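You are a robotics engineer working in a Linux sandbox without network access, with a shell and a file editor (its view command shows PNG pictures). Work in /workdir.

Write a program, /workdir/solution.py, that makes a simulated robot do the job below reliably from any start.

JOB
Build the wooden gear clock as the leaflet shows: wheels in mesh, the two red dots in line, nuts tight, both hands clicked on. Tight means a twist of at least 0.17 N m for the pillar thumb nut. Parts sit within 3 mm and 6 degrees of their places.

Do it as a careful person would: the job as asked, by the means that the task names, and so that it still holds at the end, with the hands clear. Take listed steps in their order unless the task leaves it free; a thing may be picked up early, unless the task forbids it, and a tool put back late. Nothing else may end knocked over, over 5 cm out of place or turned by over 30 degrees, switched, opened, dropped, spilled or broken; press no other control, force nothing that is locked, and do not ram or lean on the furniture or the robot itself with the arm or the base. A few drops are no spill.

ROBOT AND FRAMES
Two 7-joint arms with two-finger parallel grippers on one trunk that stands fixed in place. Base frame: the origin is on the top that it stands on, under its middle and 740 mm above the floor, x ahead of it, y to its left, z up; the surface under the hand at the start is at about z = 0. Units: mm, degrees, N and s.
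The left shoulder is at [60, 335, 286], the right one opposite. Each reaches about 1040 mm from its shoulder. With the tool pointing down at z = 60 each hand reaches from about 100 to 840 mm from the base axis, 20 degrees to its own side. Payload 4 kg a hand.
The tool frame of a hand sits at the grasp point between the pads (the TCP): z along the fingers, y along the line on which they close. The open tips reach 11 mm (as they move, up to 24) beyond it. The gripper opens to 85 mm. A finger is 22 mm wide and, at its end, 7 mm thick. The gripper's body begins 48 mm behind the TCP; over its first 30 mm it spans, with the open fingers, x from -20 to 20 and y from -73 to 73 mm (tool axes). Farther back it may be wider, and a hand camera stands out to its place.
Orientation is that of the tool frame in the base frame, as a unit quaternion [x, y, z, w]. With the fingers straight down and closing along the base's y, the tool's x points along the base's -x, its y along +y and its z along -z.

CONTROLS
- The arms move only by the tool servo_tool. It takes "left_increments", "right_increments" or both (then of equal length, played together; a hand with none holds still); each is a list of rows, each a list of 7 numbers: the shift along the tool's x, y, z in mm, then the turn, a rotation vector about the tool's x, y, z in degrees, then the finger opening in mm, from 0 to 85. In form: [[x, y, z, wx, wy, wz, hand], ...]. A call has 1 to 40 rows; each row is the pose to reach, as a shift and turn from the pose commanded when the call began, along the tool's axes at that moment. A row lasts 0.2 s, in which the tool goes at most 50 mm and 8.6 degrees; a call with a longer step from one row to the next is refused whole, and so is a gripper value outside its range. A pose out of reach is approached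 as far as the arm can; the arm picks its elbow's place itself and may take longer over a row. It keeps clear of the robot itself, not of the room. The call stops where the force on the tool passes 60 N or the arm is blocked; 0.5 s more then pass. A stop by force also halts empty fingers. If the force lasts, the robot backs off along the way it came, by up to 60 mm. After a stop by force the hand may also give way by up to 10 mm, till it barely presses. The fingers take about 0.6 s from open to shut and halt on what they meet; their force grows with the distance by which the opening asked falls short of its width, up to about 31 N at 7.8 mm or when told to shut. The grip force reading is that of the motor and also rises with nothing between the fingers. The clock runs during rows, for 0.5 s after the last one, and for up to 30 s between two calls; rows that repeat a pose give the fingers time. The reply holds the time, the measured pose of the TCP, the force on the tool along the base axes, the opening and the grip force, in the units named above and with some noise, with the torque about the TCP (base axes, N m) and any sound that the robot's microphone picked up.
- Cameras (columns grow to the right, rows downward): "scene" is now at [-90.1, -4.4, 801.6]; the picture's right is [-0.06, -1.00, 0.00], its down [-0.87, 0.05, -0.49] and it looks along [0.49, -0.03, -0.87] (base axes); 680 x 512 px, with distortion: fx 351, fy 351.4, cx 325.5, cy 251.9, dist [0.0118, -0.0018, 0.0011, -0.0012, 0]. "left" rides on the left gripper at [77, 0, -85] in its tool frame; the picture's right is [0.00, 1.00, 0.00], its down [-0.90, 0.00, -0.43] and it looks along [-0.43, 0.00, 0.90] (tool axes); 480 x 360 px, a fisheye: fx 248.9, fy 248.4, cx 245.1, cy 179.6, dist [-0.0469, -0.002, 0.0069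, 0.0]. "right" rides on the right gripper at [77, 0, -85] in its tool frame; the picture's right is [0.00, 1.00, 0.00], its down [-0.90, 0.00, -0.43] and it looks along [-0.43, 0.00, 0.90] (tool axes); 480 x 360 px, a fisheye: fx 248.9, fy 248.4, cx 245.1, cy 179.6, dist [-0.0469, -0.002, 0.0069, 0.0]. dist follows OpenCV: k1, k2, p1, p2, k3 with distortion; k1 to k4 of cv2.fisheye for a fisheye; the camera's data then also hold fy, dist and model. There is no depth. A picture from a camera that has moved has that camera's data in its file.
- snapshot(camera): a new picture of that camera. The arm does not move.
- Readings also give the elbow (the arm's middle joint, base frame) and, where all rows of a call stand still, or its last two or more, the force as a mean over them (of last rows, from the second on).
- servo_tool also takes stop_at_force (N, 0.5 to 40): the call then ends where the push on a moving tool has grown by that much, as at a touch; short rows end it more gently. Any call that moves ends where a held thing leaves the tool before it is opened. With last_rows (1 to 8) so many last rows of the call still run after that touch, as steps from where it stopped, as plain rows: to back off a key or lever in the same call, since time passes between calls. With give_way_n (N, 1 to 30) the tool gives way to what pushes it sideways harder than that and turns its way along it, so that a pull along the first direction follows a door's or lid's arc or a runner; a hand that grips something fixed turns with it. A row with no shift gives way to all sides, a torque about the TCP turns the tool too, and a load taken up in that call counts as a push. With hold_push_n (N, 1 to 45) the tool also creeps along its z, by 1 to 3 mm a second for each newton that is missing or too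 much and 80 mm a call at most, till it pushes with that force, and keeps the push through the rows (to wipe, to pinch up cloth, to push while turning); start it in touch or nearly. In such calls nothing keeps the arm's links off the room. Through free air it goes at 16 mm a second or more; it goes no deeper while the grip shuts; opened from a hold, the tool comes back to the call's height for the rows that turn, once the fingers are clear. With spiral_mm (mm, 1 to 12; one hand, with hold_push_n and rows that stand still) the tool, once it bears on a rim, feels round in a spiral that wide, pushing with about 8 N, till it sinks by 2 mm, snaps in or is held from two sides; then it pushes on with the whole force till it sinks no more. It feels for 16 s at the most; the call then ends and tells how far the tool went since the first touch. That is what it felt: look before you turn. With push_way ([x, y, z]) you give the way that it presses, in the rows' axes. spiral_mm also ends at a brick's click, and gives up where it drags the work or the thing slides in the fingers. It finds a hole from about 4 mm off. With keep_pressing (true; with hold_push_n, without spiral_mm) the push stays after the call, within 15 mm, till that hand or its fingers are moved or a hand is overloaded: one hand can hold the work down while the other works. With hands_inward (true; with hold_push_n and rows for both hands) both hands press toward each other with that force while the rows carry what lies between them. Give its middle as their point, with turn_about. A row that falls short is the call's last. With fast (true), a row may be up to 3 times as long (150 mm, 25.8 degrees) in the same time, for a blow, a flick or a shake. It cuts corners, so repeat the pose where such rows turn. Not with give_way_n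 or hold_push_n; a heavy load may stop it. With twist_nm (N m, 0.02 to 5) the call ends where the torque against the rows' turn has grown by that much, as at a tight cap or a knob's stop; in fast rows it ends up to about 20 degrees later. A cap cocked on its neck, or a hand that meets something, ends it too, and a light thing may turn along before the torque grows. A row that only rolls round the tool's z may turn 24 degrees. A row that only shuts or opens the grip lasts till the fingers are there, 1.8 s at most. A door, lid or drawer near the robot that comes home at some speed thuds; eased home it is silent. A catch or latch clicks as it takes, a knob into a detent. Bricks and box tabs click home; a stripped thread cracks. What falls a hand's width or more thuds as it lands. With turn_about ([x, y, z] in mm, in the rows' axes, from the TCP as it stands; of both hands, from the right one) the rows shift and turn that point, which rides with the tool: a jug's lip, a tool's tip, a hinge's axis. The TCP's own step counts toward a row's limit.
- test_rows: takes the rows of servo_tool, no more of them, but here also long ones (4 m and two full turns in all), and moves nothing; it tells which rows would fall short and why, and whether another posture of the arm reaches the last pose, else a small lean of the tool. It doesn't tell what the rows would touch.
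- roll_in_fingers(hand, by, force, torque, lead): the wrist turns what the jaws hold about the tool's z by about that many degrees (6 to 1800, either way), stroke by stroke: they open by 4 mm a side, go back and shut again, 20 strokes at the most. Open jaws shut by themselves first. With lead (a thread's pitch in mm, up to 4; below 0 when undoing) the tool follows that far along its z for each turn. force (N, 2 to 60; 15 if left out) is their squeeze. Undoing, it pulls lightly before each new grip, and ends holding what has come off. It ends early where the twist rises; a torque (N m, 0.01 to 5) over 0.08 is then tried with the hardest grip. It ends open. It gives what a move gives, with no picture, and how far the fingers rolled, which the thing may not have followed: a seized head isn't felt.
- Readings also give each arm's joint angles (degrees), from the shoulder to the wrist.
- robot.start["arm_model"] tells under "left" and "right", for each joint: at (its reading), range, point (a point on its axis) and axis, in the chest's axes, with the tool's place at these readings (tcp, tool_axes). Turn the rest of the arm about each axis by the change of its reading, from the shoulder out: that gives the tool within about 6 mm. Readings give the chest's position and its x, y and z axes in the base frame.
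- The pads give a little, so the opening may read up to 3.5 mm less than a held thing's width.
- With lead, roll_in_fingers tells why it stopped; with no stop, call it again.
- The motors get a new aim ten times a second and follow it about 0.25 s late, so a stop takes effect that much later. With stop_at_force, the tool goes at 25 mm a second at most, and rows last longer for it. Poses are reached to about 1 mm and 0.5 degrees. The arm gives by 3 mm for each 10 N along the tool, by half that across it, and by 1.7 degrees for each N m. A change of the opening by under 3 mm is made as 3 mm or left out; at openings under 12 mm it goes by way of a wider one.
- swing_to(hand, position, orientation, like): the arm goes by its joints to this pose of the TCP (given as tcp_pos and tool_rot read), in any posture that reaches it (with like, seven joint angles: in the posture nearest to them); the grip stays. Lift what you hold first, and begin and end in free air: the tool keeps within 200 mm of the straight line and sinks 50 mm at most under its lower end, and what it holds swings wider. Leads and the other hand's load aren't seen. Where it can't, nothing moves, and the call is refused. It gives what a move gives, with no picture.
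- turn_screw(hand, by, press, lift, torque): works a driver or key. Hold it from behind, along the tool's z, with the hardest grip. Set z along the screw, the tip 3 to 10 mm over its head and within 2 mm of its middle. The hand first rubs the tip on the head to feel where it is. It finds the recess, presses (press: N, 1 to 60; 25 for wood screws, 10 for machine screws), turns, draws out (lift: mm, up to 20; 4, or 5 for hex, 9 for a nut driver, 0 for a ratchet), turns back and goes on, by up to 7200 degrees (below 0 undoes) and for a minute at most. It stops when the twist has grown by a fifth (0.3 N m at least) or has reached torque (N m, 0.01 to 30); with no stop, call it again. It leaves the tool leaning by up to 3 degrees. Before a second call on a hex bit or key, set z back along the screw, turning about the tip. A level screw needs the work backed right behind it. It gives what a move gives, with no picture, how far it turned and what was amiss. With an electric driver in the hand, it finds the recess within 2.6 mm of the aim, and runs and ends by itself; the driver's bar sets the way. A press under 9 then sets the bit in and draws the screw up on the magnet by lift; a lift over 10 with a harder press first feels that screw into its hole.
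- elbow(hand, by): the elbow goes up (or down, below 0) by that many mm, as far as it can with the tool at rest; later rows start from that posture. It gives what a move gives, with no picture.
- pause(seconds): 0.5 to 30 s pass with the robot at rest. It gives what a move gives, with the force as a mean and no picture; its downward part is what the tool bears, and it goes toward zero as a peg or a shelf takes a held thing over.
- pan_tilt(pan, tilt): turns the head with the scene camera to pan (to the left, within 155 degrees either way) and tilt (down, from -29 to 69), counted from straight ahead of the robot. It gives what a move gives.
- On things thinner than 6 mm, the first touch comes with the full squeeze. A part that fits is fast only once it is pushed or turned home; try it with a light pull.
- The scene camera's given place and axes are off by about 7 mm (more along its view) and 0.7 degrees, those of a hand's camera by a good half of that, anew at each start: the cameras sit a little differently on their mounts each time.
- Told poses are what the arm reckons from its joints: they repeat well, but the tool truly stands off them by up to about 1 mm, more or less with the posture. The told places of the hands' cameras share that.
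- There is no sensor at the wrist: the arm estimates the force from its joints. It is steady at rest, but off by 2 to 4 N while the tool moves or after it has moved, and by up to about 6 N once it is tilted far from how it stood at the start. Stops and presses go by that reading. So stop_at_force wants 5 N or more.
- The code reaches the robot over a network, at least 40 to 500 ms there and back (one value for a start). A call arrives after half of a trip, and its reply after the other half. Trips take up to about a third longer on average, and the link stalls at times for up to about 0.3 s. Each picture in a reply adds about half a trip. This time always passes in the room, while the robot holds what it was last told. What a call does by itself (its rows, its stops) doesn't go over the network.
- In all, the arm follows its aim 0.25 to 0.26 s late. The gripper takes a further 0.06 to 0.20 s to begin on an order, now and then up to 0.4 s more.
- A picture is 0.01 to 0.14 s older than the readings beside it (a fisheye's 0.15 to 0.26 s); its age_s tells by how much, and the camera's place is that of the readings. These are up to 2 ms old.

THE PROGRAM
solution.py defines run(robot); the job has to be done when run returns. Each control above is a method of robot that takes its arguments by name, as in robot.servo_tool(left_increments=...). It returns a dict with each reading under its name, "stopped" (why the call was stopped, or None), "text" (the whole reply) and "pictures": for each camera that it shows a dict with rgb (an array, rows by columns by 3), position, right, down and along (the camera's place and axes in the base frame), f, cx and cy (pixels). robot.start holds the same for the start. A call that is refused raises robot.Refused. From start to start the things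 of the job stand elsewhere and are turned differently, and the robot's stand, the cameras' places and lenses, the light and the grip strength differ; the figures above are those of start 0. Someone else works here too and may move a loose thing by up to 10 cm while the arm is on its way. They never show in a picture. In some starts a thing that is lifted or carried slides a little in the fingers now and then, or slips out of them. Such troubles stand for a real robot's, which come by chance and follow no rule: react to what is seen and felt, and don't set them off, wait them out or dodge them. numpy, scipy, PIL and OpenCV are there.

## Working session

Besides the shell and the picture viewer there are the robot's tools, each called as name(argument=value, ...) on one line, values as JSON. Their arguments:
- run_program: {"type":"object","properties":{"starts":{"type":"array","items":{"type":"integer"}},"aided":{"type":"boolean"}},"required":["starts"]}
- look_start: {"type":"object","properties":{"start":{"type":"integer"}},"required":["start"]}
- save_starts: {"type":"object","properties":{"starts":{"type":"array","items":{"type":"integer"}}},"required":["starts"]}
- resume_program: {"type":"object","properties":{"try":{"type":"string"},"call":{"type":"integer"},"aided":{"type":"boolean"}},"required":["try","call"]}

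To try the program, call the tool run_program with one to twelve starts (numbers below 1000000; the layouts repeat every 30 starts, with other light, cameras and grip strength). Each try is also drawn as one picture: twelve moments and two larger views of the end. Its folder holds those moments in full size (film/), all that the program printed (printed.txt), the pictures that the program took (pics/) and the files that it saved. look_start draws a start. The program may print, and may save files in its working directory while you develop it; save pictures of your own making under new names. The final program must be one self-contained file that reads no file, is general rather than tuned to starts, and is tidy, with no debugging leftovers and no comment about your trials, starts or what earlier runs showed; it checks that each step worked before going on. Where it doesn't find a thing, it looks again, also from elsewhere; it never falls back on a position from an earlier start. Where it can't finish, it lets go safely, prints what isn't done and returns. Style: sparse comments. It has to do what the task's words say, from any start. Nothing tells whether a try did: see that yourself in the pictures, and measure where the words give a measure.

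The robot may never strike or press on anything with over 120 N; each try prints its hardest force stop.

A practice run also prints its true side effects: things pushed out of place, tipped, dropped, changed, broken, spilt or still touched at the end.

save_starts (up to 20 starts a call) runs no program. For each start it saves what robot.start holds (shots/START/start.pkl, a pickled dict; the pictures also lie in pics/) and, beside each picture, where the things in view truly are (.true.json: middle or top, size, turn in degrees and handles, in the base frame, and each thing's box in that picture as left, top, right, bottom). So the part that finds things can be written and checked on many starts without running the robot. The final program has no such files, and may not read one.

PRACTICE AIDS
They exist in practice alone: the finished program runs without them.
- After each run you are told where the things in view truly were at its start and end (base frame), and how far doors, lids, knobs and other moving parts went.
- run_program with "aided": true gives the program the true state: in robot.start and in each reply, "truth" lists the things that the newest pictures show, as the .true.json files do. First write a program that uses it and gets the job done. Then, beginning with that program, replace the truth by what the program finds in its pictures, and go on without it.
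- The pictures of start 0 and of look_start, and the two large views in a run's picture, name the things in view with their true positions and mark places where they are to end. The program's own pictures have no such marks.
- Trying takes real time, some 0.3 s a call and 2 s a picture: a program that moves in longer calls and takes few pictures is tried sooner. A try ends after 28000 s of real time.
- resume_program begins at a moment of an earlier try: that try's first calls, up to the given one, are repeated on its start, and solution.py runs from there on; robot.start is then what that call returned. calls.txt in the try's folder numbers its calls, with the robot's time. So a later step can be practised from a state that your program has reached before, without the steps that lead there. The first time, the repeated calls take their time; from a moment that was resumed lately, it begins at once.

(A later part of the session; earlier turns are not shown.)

```bash
cd /workdir/dev; sed -n 330,640p task.py
```

```text
        if abs(hand.gap - width) > 3.5:
            raise Trouble('the fingers did not close on it')
        self.failed_grips.pop()
        hand.held, hand.held_gap, self.way_back = in_grip(seen, hand.pos, hand.axes), hand.gap, pose
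        self.check_grip(hand.look(), fresh=True)
        hand.shift(UP * 25, step=5)
        return plan.target

    def check_grip(self, picture, fresh=False):
        """Follows how the part has rolled between the closing pads, and makes sure that it has not slid since."""
        hand, pictures = self.hand, [picture]
        part, wide = hand.load, hand.held.shape.radius > 40
        if not wide:
            offsets = np.arange(-12, 12.1, .5)
            scores = np.max([match(core(part), pictures, np.outer(offsets, hand.axes[:, 0]) + side * hand.axes[:, 1], .6)
                             for side in (-.7, 0, .7)], axis=0)
            near = np.where(abs(offsets) <= (4.5 if fresh else 1.5), scores, 0)
            log('   offset', offsets[scores.argmax()], scores.max(), near.max(), scores[24])  #DBG
            if scores.max() > max(.28, 1.4 * near.max()):
                show('held', picture, [part], prior=part); log('   slid', err(part))  #DBG
                raise Trouble('it has slid in the fingers')
            if fresh and near.max() > max(SURE, 1.15 * scores[offsets == 0][0]):
                part = part.moved(offsets[near.argmax()] * hand.axes[:, 0])
        if part.shape.period and part.shape is not RING:
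            part = spun(part, pictures, reach=24)
        fit = refine(part, pictures, (wide / 2, wide / 2, 0, wide, wide, 3), frame=hand.axes, reaches=(4, 3, 2, 1.5))
        log('in hand', hand.held.pos, (fit.pos - hand.load.pos) @ hand.axes, turn_vector(fit.axes @ hand.load.axes.T) @ hand.axes, fit.score, err(fit)); show('held', picture, [fit], prior=part)  #DBG
        if wide and fit.score < SURE:
            raise Trouble('it has slid in the fingers')
        hand.held = fit.within(hand.pos, hand.axes) if part.shape.period else part.within(hand.pos, hand.axes)

    def carry(self, seat):
        """Brings the held part just over its seat or rest, with a look at the plate on the way; gives the pose there."""
        hand = self.hand
        for _ in range(3):
            height = carrying_height(hand.held)
            for pose in self.placings(hand, hand.held, seat):
                if all(hand.can_travel(p, pose.yaw, pose.pitch, height) for p in (peek_place(pose, height), pose.pos)):
                    break
            else:
                self.failed_grips.append((hand.side, self.way_back.yaw))
                raise OutOfReach('it cannot be seated as it lies in the fingers')
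            hand.travel(peek_place(pose, height), pose.yaw, pose.pitch, height)
            picture = hand.look()
            if seat.depth:
                self.check_grip(picture)
            if not self.track_plate(picture, [hand.load], seat.pos if seat.depth and seat.shape is not RING else None):
                self.find_plate([picture])
                continue
            pose = pose_for(hand.held, self.goal(seat), pose.yaw, seat.period)
            if not hand.reaches(pose.pos, pose.yaw, pose.pitch):
                continue
            over = pose.pos + UP * (seat.depth + 4 if seat.depth else 14)
            hand.line(at_height(over, max(over[2], height)), pose.axes)
            hand.line(over, pose.axes, step=10)
            if not seat.depth:
                return pose
            picture, plate = hand.look(), self.plate
            self.check_grip(picture)
            if self.track_plate(picture, [hand.load]) and apart(plate.pos, self.plate.pos) < 3:
                self.plate = self.plate if seat.shape is RING else plate
                return pose_for(hand.held, self.goal(seat), pose.yaw, seat.period)
        raise Trouble('its seat cannot be made out')

    def insert(self, seat):
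        """Lowers the held part onto its seat, and stirs it home where it catches."""
        def rise():
            log('   rise', hand.load.pos - goal.pos, hand.force, bool(hand.stopped))  #DBG
            return hand.load.pos[2] - goal.pos[2]

        hand, pose = self.hand, self.carry(seat)
        goal = self.goal(seat)
        hand.line(pose.pos + UP * (seat.depth + 3), pose.axes, step=5)
        hand.line(pose.pos - UP * 2.5, step=1.3, stop_at_force=6)
        for radius in (1.2, 1.9, 2.6, 3.3):
            if (height := rise()) < 1.2:
                return
            hand.stir(pose, 1.2 if height < seat.depth - 4 else radius, goal.pos, seat.period / 2 if seat.mate else 0)
        if rise() > seat.depth - 1.5:
            raise Trouble('it does not go onto its seat')

    def set_down(self, rest):
        hand, pose = self.hand, self.carry(rest)
        hand.line(pose.pos - 8 * UP, step=1.2, stop_at_force=5)
        log('set down', hand.load.pos - self.goal(rest).pos, hand.force, bool(hand.stopped), pose.yaw, pose.pitch)  #DBG
        goal = self.goal(rest)
        self.loose.append(Part(goal.shape, goal.pos, goal.axes, 1.))
        self.last_seen = goal.middle
        self.let_go()

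    def let_go(self):
        """Opens the fingers a little and draws them up."""
        hand = self.hand
        if hand.opening < hand.gap + 3:
            hand.set_gap(min(85., hand.gap + SPARE))
        if hand.pos[2] < SAFE_HEIGHT + 8:
            hand.line(at_height(hand.aim[0], SAFE_HEIGHT + 12), step=12)

    def put_away(self):
        """Empties the hand: onto a rest, or else back where the part was taken from."""
        hand = self.hand
        for rest in self.rests(hand.held.shape) if hand.held else ():
            with suppress(Trouble):
                if hand.held and any(self.placings(hand, hand.held, rest)):
                    return self.set_down(rest)
        with suppress(Trouble):
            if hand.held:
                pose = self.way_back
                hand.travel(pose.pos + 20 * UP, pose.yaw, pose.pitch, carrying_height(hand.held))
                hand.line(pose.pos - 6 * UP, step=1.5, stop_at_force=6)
                self.loose.append(replace(hand.load, score=1.))
        self.last_seen = hand.pos
        self.let_go()

    def bring(self, seat):
        """Puts a part onto the seat, by way of a rest where it has to be gripped anew."""
        for _ in range(4):
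            part, picture = self.find(seat)
            try:
                target = self.take(part, seat, picture)
                if target is seat:
                    self.forget_sounds()
                    self.insert(seat)
                    self.last_seen = self.goal(seat).pos
                    return self.let_go()
                self.set_down(target)
            except Trouble as trouble:  #DBG
                log('   oops', trouble)  #DBG
                self.put_away()  #DBG
                raise  #DBG
            except Trouble:
                self.put_away()
                raise
        raise Trouble('no grip on it suits its seat')

    # ------------------------------------------------------------ checking and fastening

    def seated(self, seat):
        """The part as a picture shows it on its seat, or None."""
        hand, shape = self.hand, seat.shape
        angle = dict(distance=240, slant=12) if shape is RING else dict(distance=150, slant=30, lean=20 * (shape is NUT))
        for _ in range(2):
            picture = hand.view(self.goal(seat).middle, **angle)
            if self.track_plate(picture, [self.goal(seat)]):
                break
            self.find_plate([picture])
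        goal, pictures = self.goal(seat), [picture]
        part = Part(shape, goal.pos + UP * seat.depth / 2, goal.axes)
        part = replace(slide(core(part), pictures, seat.depth / 2 + 7, .5, ways=UP[None]), shape=shape)
        if shape.period:
            part = spun(part, pictures, reach=40 if shape in POINTERS else 180)
        lean = 2 * (shape.radius > 40)
        part = rated(refine(part, pictures, (.3, .3, 2, lean, lean, 2)), pictures)
        log('seated?', part.pos - goal.pos, part.tilt, wrap(part.spin - goal.spin), part.score, err(part)); show('seated', picture, [part])  #DBG
        return part if part.score > .33 else None

    def is_home(self, part, seat):
        goal = self.goal(seat)
        turned = seat.period == 360 and abs(wrap(part.spin - goal.spin)) > 6
        return part.pos[2] < goal.pos[2] + 3 and part.tilt < 3 and not turned

    def set_mesh(self, seat):
        """Chooses the wheel's turn so that its teeth drop between those of the pinion."""
        below = next(part for part in self.built if part.shape.drums is seat.mate.drums)
        for _ in range(3):
            pictures = [self.hand.view(self.goal(below).middle, 160, 8)]
            if self.track_plate(pictures[0]):
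                break
            self.find_plate(pictures)
        pinion = refine(slide(core(self.goal(below)), pictures, 2, 1), pictures, (2, 2, 0, 0, 0, 0))
        pinion = refine(spun(replace(pinion, shape=seat.mate), pictures), pictures, (.3, .3, 0, 0, 0, 3))
        log('mate', pinion.spin, pinion.score); show('mate', pictures[0], [pinion])  #DBG
        toward = bearing(seat.pos - below.pos)
        phase = (toward + self.plate.spin - pinion.spin) / seat.mate.period
        seat.axes = turn(UP * (toward + 180 - (.5 - phase) * seat.period))

    def reach_down(self, pos, gap):
        """Brings an upright hand to where its camera looks down on `pos`."""
        for hand in sorted(self.hands, key=lambda hand: hand is not self.hand):
            for way in (180, 150, 210, 120, 240):
                yaw = bearing(pos - hand.shoulder) + hand.sign * way
                peek = peek_place(Pose(pos, tool_axes(yaw), yaw, 0), SAFE_HEIGHT + 10)
                if hand.reaches(pos, yaw, 0) and hand.reaches(peek, yaw, 0):
                    self.use(hand)
                    if hand.can_travel(peek, yaw, 0, SAFE_HEIGHT) and hand.can_travel(pos, yaw, 0, SAFE_HEIGHT):
                        return hand.travel(peek, yaw, 0, SAFE_HEIGHT, gap=gap)
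        raise OutOfReach('neither hand can get over it')

    def screw_down(self, seat, nut):
        width = NUT.grip[0]
        self.reach_down(nut.pos + UP * (2.5 + tip_reach(width)), width + SPARE)
        hand = self.hand
        pictures = [hand.look()]
        nut = rated(refine(slide(nut, pictures, 4, 1), pictures, (2, 2, 0, 0, 0, 0)), pictures)
        log('nut', nut.pos, nut.score, err(nut)); show('nut', pictures[0], [nut])  #DBG
        if nut.score < .25:
            raise Trouble('it is no longer where it was')
        pos = at_height(nut.pos, min(nut.pos[2], self.goal(seat).pos[2]) + 2.5 + tip_reach(width))
        hand.line(at_height(pos, SAFE_HEIGHT))
        hand.line(pos, step=4, stop_at_force=8)
        turns = min(7.5, nut.pos[2] - self.plate.pos[2] - RING_TOP + 2.5)
        while turns > 0:
            hand.take_over(self.robot.roll_in_fingers(hand=hand.side, by=540, force=15, torque=TIGHT, lead=1.))
            hand.opening, turns = hand.gap, turns - 1.5
            log('rolled', hand.pos - pos, hand.gap, hand.stopped, nut_truth(self.robot, hand))  #DBG
            if hand.stopped:
                break
        tight = 'twist' in (hand.stopped or '')
        hand.set_gap(width + SPARE)
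        self.let_go()
        nut = self.seated(seat)
        if not (tight and nut and nut.pos[2] - self.plate.pos[2] < RING_TOP + 2.5):
            raise Trouble('it has not screwed down tight')

    @property
    def clicked(self):
        return any(hand.clicked for hand in self.hands)

    def forget_sounds(self):
        for hand in self.hands:
            hand.sounds.clear()

    def click_on(self, seat, part):
        """Presses on the hub with the finger tips, harder and harder, until it snaps."""
        gap = 2 * seat.shape.rims[1][0] + 2.5
        top = part.pos[2] + seat.shape.height + tip_reach(gap)
        self.reach_down(at_height(part.pos, top), gap)
        hand = self.hand
        if not self.track_plate(hand.look(), [part]):
            raise Trouble('the clock is no longer where it was')
        pos = at_height(self.goal(seat).pos, top)
        hand.line(pos + 14 * UP)
        hand.line(pos + 3 * UP, step=3, stop_at_force=8)
        for force in (14, 24, 38):
            hand.shift(-UP * (6 + .35 * force), step=1, stop_at_force=force)
            log('pressed', force, hand.pos - pos, hand.force, bool(hand.stopped), hand.sounds)  #DBG
            hand.line(at_height(hand.aim[0], top + 2))
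            if self.clicked:
                break
        self.let_go()
        if not self.clicked:
            raise Trouble('it has not clicked on')

    # ------------------------------------------------------------ the steps

    def attempt(self, seat):
        part = None
        if self.last_seen is not None and apart(self.last_seen, self.goal(seat).pos) < 50:
            part = self.seated(seat)
        if not (part and self.is_home(part, seat)):
            self.loose += [part] if part else []
            if seat.mate:
                self.set_mesh(seat)
            self.bring(seat)
            part = self.seated(seat)
        if not part:
            raise Trouble('it has not stayed on its seat')
        if not self.is_home(part, seat):
            raise Trouble('it has not gone home')
        if seat.shape is NUT:
            self.screw_down(seat, part)
        elif seat.shape in POINTERS and not self.clicked:
            self.click_on(seat, part)
        z = RING_TOP if seat.shape is NUT else seat.pos[2] - (seat.shape in POINTERS)
        self.built.append(upright(seat.shape, at_height(seat.pos, z), part.spin - self.plate.spin))

    def build(self):
        while self.todo:
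            seat, self.failed_grips, self.last_seen = self.todo[0], [], None
            self.forget_sounds()
            checkpoint(self)  #DBG
            for attempt in range(1, ATTEMPTS + 1):
                try:
                    self.attempt(seat)
                    break
                except Trouble as trouble:
                    log('TROUBLE', seat.shape.name, trouble)  #DBG
                    if attempt == MAX_TRIES: attempt = ATTEMPTS  #DBG
                    if attempt == ATTEMPTS:
                        raise Trouble(f'{seat.shape.name}: {trouble}') from None
            log('DONE', seat.shape.name)  #DBG
            self.todo.pop(0)


def run(robot):
    robot = Spy(robot)  #DBG
    job = Job(robot)
    try:
        if not restore(job):  #DBG
            job.survey()
        job.build()
    except (Trouble, robot.Refused) as trouble:
        print(f'Stopped. {trouble}.')
    for move_clear in (job.put_away, *[hand.park for hand in job.hands]):
        try:
            move_clear()
        except (Trouble, robot.Refused) as trouble:
            print(f'Could not move clear: {trouble}.')
    if job.todo:
        print('Not fitted:', ', '.join(seat.shape.name for seat in job.todo) + '.')
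    else:
        print('The clock is built.')
```

```bash
cd /workdir; cat dev/dbg.py; cat dev/mk.py; cat dev/off.py; cat dev/sm.py; cat dev/shown.py
```

```text
# ---- development only
import base64, pickle, time, traceback
DBG = dict(call=CALL0, t=0., truth=[], n=0, t0=time.time())
NAMES = {'back plate': 'walnut back plate', 'arbor pin': 'brass arbor pin', 'thumb nut': 'pillar thumb nut',
         'short hand': 'short black pointer', 'long hand': 'long black pointer'}


def fmt(x):
    if isinstance(x, (float, np.floating)):
        return '%.2f' % x if abs(x) < 10 else '%.1f' % x
    if isinstance(x, (np.ndarray, list, tuple)):
        return '[' + ' '.join(fmt(v) for v in x) + ']'
    return str(x)


def log(*a):
    with open('log.txt', 'a') as f:
        f.write('%d %.0fs ' % (DBG['call'], DBG['t']) + ' '.join(fmt(x) for x in a) + '\n')


def err(part):
    name = NAMES.get(part.shape.name, part.shape.name)
    T = [t for t in DBG['truth'] if t['name'] == name]
    if not T:
        return ''
    mid = part.point([0, 0, 35]) if 'plate' in name else part.point([{'short hand': 17, 'long hand': 33}.get(part.shape.name, 0), 0, part.shape.height / 2])
    t = min(T, key=lambda t: np.linalg.norm(mid - t['centre']))
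    return 'ERR' + fmt((mid - t['centre']).round(1)) + ' T%d' % t['tilt'] + (' S%.1f' % wrap(part.spin - t['yaw'] - 90, part.shape.period) if part.shape.period else '')


def nut_truth(robot, hand):
    if not DBG['truth']:
        return ''
    robot.snapshot(camera=hand.side)
    return [(t['name'][:8], t['centre'], t['yaw'], t['tilt']) for t in DBG['truth'] if ('nut' in t['name'] and apart(t['centre'], hand.pos) < 30) or 'plate' in t['name']]


def tag_picture(p):
    p.call = DBG['call']
    DBG.setdefault('pics', {})[p.call] = dict(side=p.hand.side, tool=p.tool, truth=DBG['truth'])


def packed(p):
    return p and (p.shape.name, p.pos, p.axes, p.score)


def show(tag, p, parts, others=(), centre=None, prior=None):
    DBG.setdefault('cases', []).append(dict(tag=tag, call=p.call, mount=p.hand.mount.copy(), part=packed(parts[0]), prior=packed(prior), others=[packed(o) for o in others], built=[packed(b) for b in DBG['job'].built]))
    with open('cases.pkl', 'wb') as f:
        pickle.dump((DBG['pics'], DBG['cases']), f)
    c = p.project(parts[0].middle if centre is None else centre)
    r = 14 if centre is not None else max(14, parts[0].shape.radius, parts[0].shape.height / 2)
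    half = float(np.clip(1.6 * r * p.pixels_per_mm(parts[0].middle), 35, 200))
    zoom = 160 / half
    M = np.array([[zoom, 0, zoom * (half - c[0])], [0, zoom, zoom * (half - c[1])]], float)
    im = cv2.warpAffine((255 * (p.rgb / 255) ** .8).astype(np.uint8), M, (320, 320), flags=cv2.INTER_CUBIC)
    for q in parts:
        for u, v in p.project(p.trace(q, others)[0]) @ M[:, :2].T + M[:, 2]:
            if 0 <= u < 319 and 0 <= v < 319:
                im[int(v):int(v) + 2, int(u):int(u) + 2] = (0, 255, 255)
    im = np.ascontiguousarray(im[::-1, ::-1, ::-1])
    DBG['n'] += 1
    cv2.putText(im, '%d %s %.2f' % (DBG['call'], tag, parts[0].score), (4, 14), 0, .5, (0, 255, 255))
    DBG.setdefault('ims', []).append((DBG['call'], tag, cv2.imencode('.jpg', im)[1].tobytes()))
    with open('shown.pkl', 'wb') as f:
        pickle.dump(DBG['ims'], f)


class Spy:
    def __init__(self, robot):
        self.robot, self.start, self.Refused = robot, robot.start, robot.Refused
        DBG['truth'] = robot.start.get('truth', [])

    def __getattr__(self, name):
        def call(**kw):
            DBG['call'] += 1
            try:
                o = getattr(self.robot, name)(**kw)
            except self.Refused as e:
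                log('REFUSED', name, e)
                raise
            DBG['t'] = o.get('time', DBG['t'])
            if name == 'snapshot':
                DBG['truth'] = o.get('truth', [])
            if name == 'test_rows':
                if 'fall short' in o['text']:
                    log('   ~', o['text'][o['text'].rfind('(row'):][:70].replace('\n', ' '))
            else:
                extra = [l for l in o['text'].splitlines() if l.startswith('heard') or 'short' in l[:60] or (l.startswith('stopped') and 'stop_at_force' not in kw)]
                if extra:
                    log('   !', name, ' | '.join(extra)[:260])
            return o
        return call


SHAPES = {s.name: s for s in (PLATE, CANNON, PIN, PINION, MINUTE_WHEEL, HOUR_WHEEL, PILLAR, RING, NUT, SHORT_HAND, LONG_HAND)}


def checkpoint(job):
    pack = lambda p: (p.shape.name, p.pos.tolist(), p.axes.tolist(), float(p.score))
    state = dict(plate=pack(job.plate), levels={k: float(v) for k, v in job.levels.items()}, done=len(SEATS) - len(job.todo), built=[pack(p) for p in job.built],
                 loose=[pack(p) for p in job.loose], mounts=[h.mount.tolist() for h in job.hands], parked=[h.parked for h in job.hands], hand=job.hands.index(job.hand))
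    with open('states.txt', 'a') as f:
        f.write('%d %r\n' % (DBG['call'], state))
    log('== step', state['done'], job.todo[0].shape.name, 'real %.0f' % (time.time() - DBG['t0']))
    if state['done'] >= STOP_AT:
        raise Trouble('dev stop')


def restore(job):
    DBG['job'] = job
    if not STATE:
        return False
    unpack = lambda p: Part(SHAPES[p[0]], np.array(p[1]), np.array(p[2]), p[3])
    job.plate, job.levels, job.todo = unpack(STATE['plate']), STATE['levels'], SEATS[STATE['done']:]
    job.built, job.loose = [unpack(p) for p in STATE['built']], [unpack(p) for p in STATE['loose']]
    for h, m, k in zip(job.hands, STATE['mounts'], STATE['parked']):
        h.mount, h.parked = np.array(m), k
    job.hand = job.hands[STATE.get('hand', int(STATE['parked'][0]))]
    return True
# usage: mk.py [final] [stop=N] [tries=N] [resume=RUN:STEP]
import sys, glob, re, ast, os
os.chdir('/workdir/dev')
o = dict(a.split('=') if '=' in a else (a, 1) for a in sys.argv[1:])
src = [open(f + '.py').read().strip('\n') for f in ('head', 'shapes', 'vision', 'motion', 'grips', 'task')]
text = '\n\n\n'.join(src) + '\n'
if 'final' in o:
    text = text.replace("        if not restore(job):  #DBG\n            job.survey()", "        job.survey()")
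    text = ''.join(l for l in text.splitlines(True) if '#DBG' not in l)
else:
    state, call = None, 0
    if 'resume' in o:
        run, step = o['resume'].split(':')
        d = sorted(glob.glob(f'../runs/{run}*'))[0]
        for l in open(d + '/states.txt'):
            c, s = l.split(' ', 1); s = ast.literal_eval(s)
            if s['done'] == int(step): state, call = s, int(c)
        print('resume', os.path.basename(d), 'call', call)
    text += f"\n\nSTATE, CALL0, STOP_AT, MAX_TRIES = {state!r}, {call}, {o.get('stop', 99)}, {o.get('tries', 6)}\n" + open('dbg.py').read()
compile(text, 'solution.py', 'exec')
open('../solution.py', 'w').write(text)
print(len(text.splitlines()), 'lines')
# offline helpers on top of the solution's modules
import glob, json, os, pickle, types, sys
os.environ.setdefault('OMP_NUM_THREADS','1')
for _m in ('head','shapes','vision','motion','grips','task'): exec(compile(open(f'/workdir/dev/{_m}.py').read(),_m,'exec'))
STATE,CALL0,STOP_AT,MAX_TRIES=None,0,99,6
exec(open('/workdir/dev/dbg.py').read())
def tag_picture(p): pass
def show(*a,**k): pass
def log(*a): print(' '.join(fmt(x) for x in a))
from tl import load, save, grid, gam
class FH:
    def __init__(s, side): s.side = side; s.mount = np.zeros(6)
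CT = np.array([[0, 1, 0], [-.9026, 0, -.4305], [-.4305, 0, .9026]]).T
def pic(f, hand, gap=85.):
    d = load(f); u,_,vt=np.linalg.svd(np.array([d['right'],d['down'],d['along']]).T); A = u@vt @ CT.T
    hand.pos, hand.axes, hand.gap = d['position'] - A @ CAMERA_PLACE, A, gap
    p = Picture(d, hand); p.name = f.split('/')[-1][:-4]; return p
def rundir(run): return sorted(glob.glob(f'/workdir/runs/{run}*'))[0]
def pics(run, hand, a=1, b=9999, gap=85.):
    fs=sorted(glob.glob(f'{rundir(run)}/pics/*_{hand.side}.png'), key=lambda f: int(f.split('/')[-1].split('_')[0]))
    return [pic(f, hand, gap) for f in fs if a<=int(f.split('/')[-1].split('_')[0])<=b]
def unpack(p): return p and Part(SHAPES[p[0]],np.array(p[1]),np.array(p[2]),p[3])
class Run:
    def __init__(s,run):
        s.dir=rundir(run); s.name=os.path.basename(s.dir); s.meta,s.cases=pickle.load(open(s.dir+'/cases.pkl','rb'))
        for c in s.cases:
            c['part'],c['prior']=unpack(c['part']),unpack(c['prior']); c['built']=[unpack(b) for b in c['built']]; c['others']=[unpack(o) for o in c['others']]
            c['others']=[replace(o,shape=joined(c['built'])) if o.shape is PLATE else o for o in c['others']]
        fs=sorted(glob.glob(s.dir+'/pics/*.png'),key=lambda f:int(f.split('/')[-1].split('_')[0])); ks=sorted(s.meta); s.files={}
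        J=[(f,np.array(json.load(open(f[:-4]+'.json'))['position'])) for f in fs]; i=0
        for k in ks:
            m=s.meta[k]; e=m['tool'][0]+m['tool'][1]@CAMERA_PLACE
            d=[np.linalg.norm(j[1]-e) for j in J[i:i+14]]
            n=next((n for n,x in enumerate(d) if x<4),int(np.argmin(d)))
            if d[n]>4: print('loose match',k,d[n])
            s.files[k]=J[i+n][0]; i+=n+1
        s.mounts={s.meta[c['call']]['side']:c['mount'] for c in s.cases}
    def pic(s,call):
        m=s.meta[call]; h=FH(m['side']); h.mount=s.mounts.get(h.side,np.zeros(6)).copy(); h.pos,h.axes,h.gap=m['tool']
        p=Picture(load(s.files[call]),h); p.call=call; DBG['truth']=m['truth']; return p
def overlay(p, parts, centre=None, half=40, zoom=4, others=(), g=.8, draw=True, text=''):
    c = p.project(parts[0].middle if centre is None else centre) if half else np.array([240, 180])
    hx, hy = (half, half) if half else (240, 180)
    M = np.array([[zoom, 0, zoom * (hx - c[0])], [0, zoom, zoom * (hy - c[1])]], float)
    im = cv2.warpAffine(gam(p.rgb, g), M, (int(2 * hx * zoom), int(2 * hy * zoom)), flags=cv2.INTER_CUBIC)
    for q in parts if draw else []:
        pts = p.trace(q, [o for o in list(parts) + list(others) if o is not q])[0]
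        for u, v in p.project(pts) @ M[:, :2].T + M[:, 2]:
            if 0 <= v < im.shape[0] - 1 and 0 <= u < im.shape[1] - 1: im[int(round(v)), int(round(u))] = (0, 255, 255)
            if zoom >= 3: cv2.circle(im, (int(round(u)), int(round(v))), 1, (0, 255, 255), -1)
    im=np.ascontiguousarray(im[::-1, ::-1]); cv2.putText(im,text,(4,14),0,.5,(255,255,0)); return im
def fake_job(start=0):
    st=pickle.load(open(f'/workdir/shots/{start}/start.pkl','rb')); st.setdefault('stopped',None); st.setdefault('text','')
    job=Job(types.SimpleNamespace(start=st))
    for h in job.hands:
        h.pos,h.axes=np.array([330.,h.sign*470,360]),tool_axes(h.sign*90); h.aim=h.pos,h.axes; h.joints=[h.sign*25,5,0,95,0,80,115]
    return job
np.set_printoptions(precision=2, suppress=True, linewidth=170)
# sm.py RUNPREFIX : short summary of each try's log
import sys,glob,re,os
for d in sorted(glob.glob(f'/workdir/runs/{sys.argv[1]}*')):
    if not os.path.exists(d+'/log.txt'): print(d,'no log'); continue
    L=open(d+'/log.txt').read().splitlines()
    print('##',os.path.basename(d),L[-1].split()[:2],'done',sum('DONE' in l for l in L),'stirs',sum('rise' in l for l in L)-sum('to seat' in l for l in L),'swings',sum('swing' in l for l in L),'|',open(d+'/printed.txt').read().strip()[-150:].replace('\n',' '))
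    last=None
    for l in L:
        if re.search('TROUBLE|REFUSED|to rest|heard: (?!snap)|force|left the',l):
            k=' '.join(l.split()[2:])
            if k!=last: print('   ',l[:150])
            last=k
# usage: shown.py RUN from to [ncols] [tags]
import sys,glob,pickle,cv2,numpy as np
from tl import grid
d=sorted(glob.glob(f'/workdir/runs/{sys.argv[1]}*'))[0]; a,b=int(sys.argv[2]),int(sys.argv[3]); n=int(sys.argv[4]) if len(sys.argv)>4 else 5
tags=sys.argv[5].split(',') if len(sys.argv)>5 else None
ims=[cv2.imdecode(np.frombuffer(x,np.uint8),1) for c,t,x in pickle.load(open(d+'/shown.pkl','rb')) if a<=c<=b and (not tags or t in tags)]
cv2.imwrite('/workdir/v/a.png',grid(ims,n)); print(len(ims))
```

```bash
cd /workdir; ls runs/022_start80 | head -20; awk '{ if ($1+0>=425 && $1+0<=600) print }' runs/022_start80/log.txt | cut -c1-190 | head -90
```

```text
calls.txt
cases.pkl
film
film.png
log.txt
pics
printed.txt
shown.pkl
solution.py
states.txt
426 606s inspected right ring pillar [232.4 -299.3 12.5] 0.00 0.01 0.78 [0.78] ERR[0.40 -0.30 0.50] T0
427 606s grip right 38.6 [232.5 -299.4 45.8] -52.5 -24 to seat
434 614s hover [0.01 -0.48 -1.41] 0.76 ERR[0.40 -0.80 -0.90] T0
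436 619s closed 17.9 [0.70 0.06 -0.23] [0.40 -0.30 2.50] J [-39 38 -31 140 6 25 131]
438 620s    offset 0.00 0.60 0.60 0.60
438 620s in hand [-13.0 0.00 30.5] [0.00 -0.04 0.00] [0.00 0.00 0.48] 0.59 ERR[0.90 -0.50 -0.90] T0
444 628s    offset 4.50 0.54 0.20 0.03
444 628s    slid ERR[2.40 -3.30 -1.20] T0
444 628s    oops it has slid in the fingers
449 632s    plate [0.13 -0.62 0.00] 0.06 0.66 ERR[0.70 0.20 -0.30] T0 S-0.2
452 640s set down [0.48 -0.30 -0.83] [1.10 -0.10 1.90] True -67.4 -23.9
454 644s TROUBLE ring pillar it has slid in the fingers
464 657s inspected left ring pillar [408.6 74.9 29.9] 0.00 19.8 0.73 [0.73] ERR[-0.40 0.90 -1.10] T0
465 657s grip left 0.32 [408.6 74.9 60.9] 82.5 0 to seat
472 664s hover [-0.44 0.11 -0.13] 0.71 ERR[-0.90 1.00 -1.20] T0
474 669s closed 17.6 [0.35 0.12 -0.03] [-1.40 -1.80 1.60] J [65 42 44 109 -42 46 100]
476 670s    offset 0.00 0.51 0.51 0.51
476 670s in hand [0.07 0.00 30.9] [0.00 -0.00 0.00] [-0.00 -0.00 0.01] 0.44 ERR[0.40 0.90 -1.20] T0
482 677s    offset 0.00 0.53 0.53 0.53
482 677s in hand [0.07 0.00 30.9] [0.00 -0.00 -0.00] [0.00 -0.00 0.03] 0.49 ERR[-0.20 0.50 -1.70] T0
482 677s    plate [-0.91 0.98 0.00] -0.16 0.58 ERR[-0.20 1.20 -0.10] T0 S-0.4
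482 677s    near [0.08 -0.37 0.00] 0.38
486 681s    offset -0.50 0.55 0.55 0.53
486 681s in hand [0.07 0.00 30.9] [0.00 0.00 0.00] [-0.00 0.00 -0.01] 0.50 ERR[-0.60 0.80 -1.40] T0
486 681s    plate [-0.78 0.62 0.00] 0.26 0.62 ERR[-0.90 1.40 -0.10] T0 S-0.1
488 691s    rise [0.33 -0.30 -1.13] [-1.40 1.20 1.70] True
494 698s    plate [-0.59 0.72 0.00] 0.20 0.62 ERR[-0.70 1.50 -0.10] T0 S-0.2
494 698s seated? [0.41 -0.10 -1.42] 0.00 -0.00 0.30 ERR[-0.90 1.50 -1.50] T0
494 698s TROUBLE ring pillar it has not stayed on its seat
498 701s    plate [0.16 0.13 0.00] -0.10 0.61 ERR[-0.50 1.70 -0.10] T0 S-0.3
498 701s seated? [0.65 -0.17 -1.52] 0.00 -0.00 0.32 ERR[-0.30 1.50 -1.60] T0
498 701s    swing left [74.7 29.1 53.0 120.0 -32.3 46.3 95.4] [347.6 118.0 121.8]
508 718s inspected right ring pillar [238.0 -201.5 14.6] 0.00 -0.00 0.78 [0.78] ERR[-0.00 -0.50 -0.40] T0
509 718s grip right 14.4 [237.8 -201.5 46.8] -22.5 -8 to seat
516 727s hover [0.02 -0.15 0.61] 0.77 ERR[-0.00 -0.70 0.20] T0
518 731s closed 17.9 [-0.13 0.51 0.14] [1.50 0.20 1.00] J [3 31 -32 142 31 18 96]
520 732s    offset 1.00 0.54 0.54 0.47
520 732s in hand [-4.93 0.00 32.0] [0.00 0.03 -0.00] [-0.00 0.00 -0.91] 0.47 ERR[0.10 -0.30 0.20] T0
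526 740s    offset 1.00 0.58 0.58 0.48
526 740s in hand [-4.93 0.00 32.0] [0.00 0.00 -0.00] [0.00 0.00 -0.08] 0.50 ERR[-0.10 -0.20 -0.10] T0
526 740s    plate [0.74 -1.13 0.00] 0.10 0.64 ERR[0.20 0.50 -0.30] T0 S-0.2
526 740s    near [0.37 -0.27 0.00] 0.50
530 745s    offset 1.50 0.48 0.48 0.37
530 745s in hand [-4.93 0.00 32.0] [0.00 0.03 -0.00] [0.00 -0.00 -1.04] 0.37 ERR[0.40 -0.50 0.20] T0
530 745s    plate [-0.21 0.10 0.00] 0.13 0.59 ERR[0.40 0.40 -0.30] T0 S-0.1
532 751s    rise [0.31 0.44 24.3] [0.50 -1.20 1.10] True
533 755s    rise [0.79 0.79 24.1] [0.80 -0.90 5.80] False
534 760s    rise [0.39 0.73 23.9] [1.00 0.20 6.30] False
535 764s    rise [-0.06 0.02 23.8] [1.70 0.70 6.00] False
536 768s    rise [-0.07 -0.06 23.8] [2.20 1.30 6.80] False
542 775s    plate [-0.32 0.09 0.00] 0.16 0.61 ERR[0.30 0.40 -0.30] T0 S-0.0
542 775s seated? [-0.17 -0.05 23.2] 0.00 -0.00 0.55 ERR[0.20 0.40 -1.10] T0
542 775s TROUBLE ring pillar it has not gone home
546 778s    plate [0.08 -0.02 0.00] 0.00 0.61 ERR[0.40 0.30 -0.30] T0 S-0.0
546 778s seated? [-0.16 -0.08 23.2] 0.00 -0.00 0.53 ERR[0.30 0.30 -1.10] T0
556 792s inspected left ring pillar [349.9 134.9 54.2] 0.00 4.96 0.63 [0.63] ERR[-0.10 0.90 -0.80] T0
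557 792s grip left 0.00 [349.9 134.9 85.2] 90.0 0 to seat
564 800s hover [0.20 0.13 0.15] 0.62 ERR[0.10 1.10 -0.60] T0
566 804s closed 16.6 [0.53 -0.17 0.09] [-1.80 -0.30 0.50] J [36 26 3 122 -3 32 59]
568 806s    offset 1.50 0.50 0.50 0.38
568 806s in hand [-0.17 0.00 31.0] [1.50 0.00 0.00] [0.00 0.00 -0.00] 0.51 ERR[-0.40 -0.40 -0.60] T0
574 812s    offset -1.00 0.54 0.54 0.47
574 812s in hand [1.33 0.00 31.0] [0.00 0.00 0.00] [0.00 0.00 -0.00] 0.43 ERR[-0.30 0.30 -1.00] T0
574 812s    plate [-0.25 0.84 0.00] -0.40 0.60 ERR[0.10 1.20 -0.10] T0 S-0.4
574 812s    near [0.11 -0.50 0.00] 0.44
578 816s    offset -1.00 0.50 0.50 0.36
578 816s in hand [1.33 0.00 31.0] [0.00 0.00 0.00] [0.00 0.00 -0.00] 0.30 ERR[0.40 -0.90 -0.50] T0
578 816s    plate [-0.85 0.51 0.00] 0.24 0.63 ERR[-0.60 1.20 -0.10] T0 S-0.2
580 820s    rise [0.12 -0.18 37.3] [-1.50 -0.20 -1.60] True
581 825s    rise [0.42 -0.38 23.2] [-2.80 0.00 7.90] False
582 829s    rise [0.41 0.12 23.2] [-1.10 -0.40 7.50] False
583 834s    rise [0.37 -0.22 23.2] [-1.00 -0.40 7.00] False
584 838s    rise [0.37 -0.12 23.2] [-2.10 0.20 7.80] False
590 845s    plate [-0.68 1.34 0.00] 0.34 0.61 ERR[-0.50 1.00 -0.10] T0 S-0.1
590 845s seated? [0.90 0.02 23.3] 0.00 -0.00 0.59 ERR[-0.40 1.10 -0.70] T0
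590 845s TROUBLE ring pillar it has not gone home
```

```bash
cd /workdir/dev; python3 shown.py 022_start80 480 545 4 seated,seat; awk '{ if ($1+0>=100 && $1+0<=340) print }' ../runs/022_start45/log.txt | grep -v '~' | cut -c1-190 | head -70
```

```text
5
100 145s    offset 0.00 0.47 0.47 0.47
100 145s in hand [-0.17 0.00 49.0] [0.00 0.00 -0.00] [-0.00 0.00 1.00] 0.54 ERR[0.80 0.40 -0.50] T0 S13.6
106 150s    offset 0.00 0.45 0.45 0.45
106 150s in hand [-0.17 0.00 49.0] [0.00 -0.00 -0.00] [-0.02 -0.00 16.1] 0.41 ERR[0.90 0.70 -0.60] T0 S-2.3
106 150s    plate [-0.45 0.87 0.00] -0.00 0.83 ERR[-0.50 0.50 0.10] T0 S-0.4
106 150s    near [0.34 -0.59 0.00] 0.61
110 154s    offset -0.50 0.46 0.46 0.45
110 154s in hand [-0.17 -0.00 49.0] [0.00 -0.00 -0.00] [0.00 0.00 -0.46] 0.42 ERR[-0.20 0.60 -0.40] T0 S-1.9
110 154s    plate [-0.32 0.59 0.00] 0.03 0.79 ERR[-0.50 0.50 0.10] T0 S-0.4
112 161s    rise [0.50 0.16 -0.70] [0.30 1.10 5.10] False
118 166s    plate [-0.35 0.38 0.00] -0.19 0.75 ERR[-0.60 0.30 0.10] T0 S-0.6
118 166s seated? [0.33 0.09 -0.77] 0.00 17.0 0.54 ERR[-0.20 0.40 -0.70] T0 S15.4
118 166s DONE cannon pinion
118 166s == step 1 arbor pin real 472
126 172s    stock arbor pin [172.5 256.7 9.16] 108.3 0.27 ERR[-4.50 2.70 -4.80] T127
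134 185s inspected left arbor pin [190.7 255.7 26.0] 112.3 1.03 0.46 [0.35 0.46 0.23 0.16 0.17 0.14 0.10 0.09 0.07 0.07] ERR[-2.60 0.60 5.30] T127
134 185s    oops the left hand cannot get at it
136 192s TROUBLE arbor pin the left hand cannot get at it
147 206s inspected right arbor pin [192.2 254.6 23.7] 113.2 1.34 0.39 [0.27 0.39 0.19 0.36 0.12 0.10 0.09 0.09 0.08 0.00 0.00 0.00] ERR[-1.00 -0.80 2.70] T127
148 206s    swing right [66.5 53.9 -29.4 61.7 24.9 70.1 -3.90] [174.2 272.5 121.9]
158 225s    stock arbor pin [174.8 254.9 13.6] 109.3 0.40 ERR[-2.20 0.90 -0.40] T127
168 241s inspected right arbor pin [191.8 254.7 23.4] 110.7 1.23 0.36 [0.30 0.36 0.18 0.36 0.14 0.11 0.11 0.10 0.09 0.00 0.00 0.00] ERR[-1.70 -0.80 3.10] T127
169 241s    swing right [67.1 54.0 -28.5 61.2 24.5 70.1 -3.50] [175.1 275.4 122.0]
231 319s    stock arbor pin [177.8 254.9 13.4] 125.4 0.51 ERR[0.80 0.90 -0.60] T127
241 352s inspected right arbor pin [190.2 252.8 9.27] 93.5 0.99 0.33 [0.25 0.33 0.18 0.15 0.30 0.13 0.10 0.10 0.09 0.08 0.00 0.00 0.00] ERR[-4.40 -0.90 -5.80] T127
265 380s    swing right [23.6 20.5 -56.5 122.6 23.0 48.2 -4.30] [169.7 -46.5 164.0]
291 410s    stock arbor pin [177.4 254.9 15.8] 127.5 0.43 ERR[0.40 0.90 1.80] T127
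301 446s inspected right arbor pin [191.9 254.7 24.3] 111.4 1.35 0.36 [0.29 0.36 0.18 0.10 0.34 0.14 0.13 0.10 0.08 0.00 0.00 0.00] ERR[-1.50 -0.90 3.90] T127
325 471s TROUBLE arbor pin it is not to be seen
335 486s    stock arbor pin [175.0 255.0 13.8] 110.2 0.40 ERR[-2.00 1.00 -0.20] T127
335 486s    spare arbor pin [228.3 270.9 16.1] 1.05 0.30 ERR[51.3 16.9 2.10] T127
```

View /workdir/v/a.png

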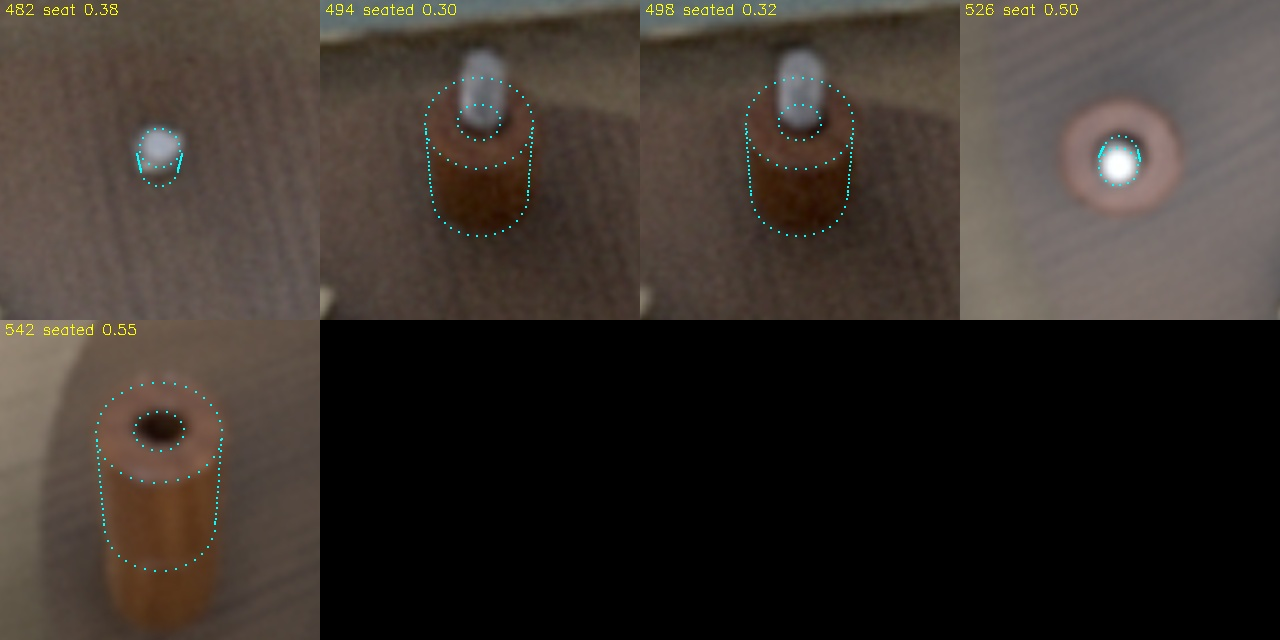

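```bash
cd /workdir/dev; python3 shown.py 022_start45 125 305 4 inspect; grep -h 'seated?' ../runs/0{15,16,17,18,22}*/log.txt | sed -E 's/.*\] ([0-9.-]+) ([0-9.-]+) ([0-9.-]+) ERR(\[[^]]*\]).*/\3 \4/' | sort -n | head -24
```

```text
10
0.01 [9.50 6.70 11.2]
0.07 [9.70 7.00 10.2]
0.30 [-0.90 1.50 -1.50]
0.32 [-0.30 1.50 -1.60]
0.34 [-0.50 0.70 -0.80]
0.36 [0.20 -1.20 -2.90]
0.37 [0.70 0.00 -2.10]
0.37 [0.70 0.70 2.00]
0.38 [-0.80 0.10 -0.50]
0.38 [0.20 0.10 -1.20]
0.40 [0.50 0.30 -0.30]
0.43 [-0.40 0.70 -0.90]
0.44 [-0.50 -1.80 -0.70]
0.45 [-0.50 0.50 1.00]
0.46 [-1.00 -1.60 -2.10]
0.48 [0.50 -0.60 3.60]
0.49 [-0.80 -0.20 -0.10]
0.52 [-0.10 1.30 -1.20]
0.53 [0.30 0.30 -1.10]
0.54 [-0.20 0.40 -0.70]
0.55 [-0.10 -0.50 -1.00]
0.55 [-0.90 3.00 0.20]
0.55 [0.20 0.40 -1.10]
0.55 [2.40 -0.40 -1.80]grep: ../runs/015*/log.txt: No such file or directory
grep: ../runs/016*/log.txt: No such file or directory
```

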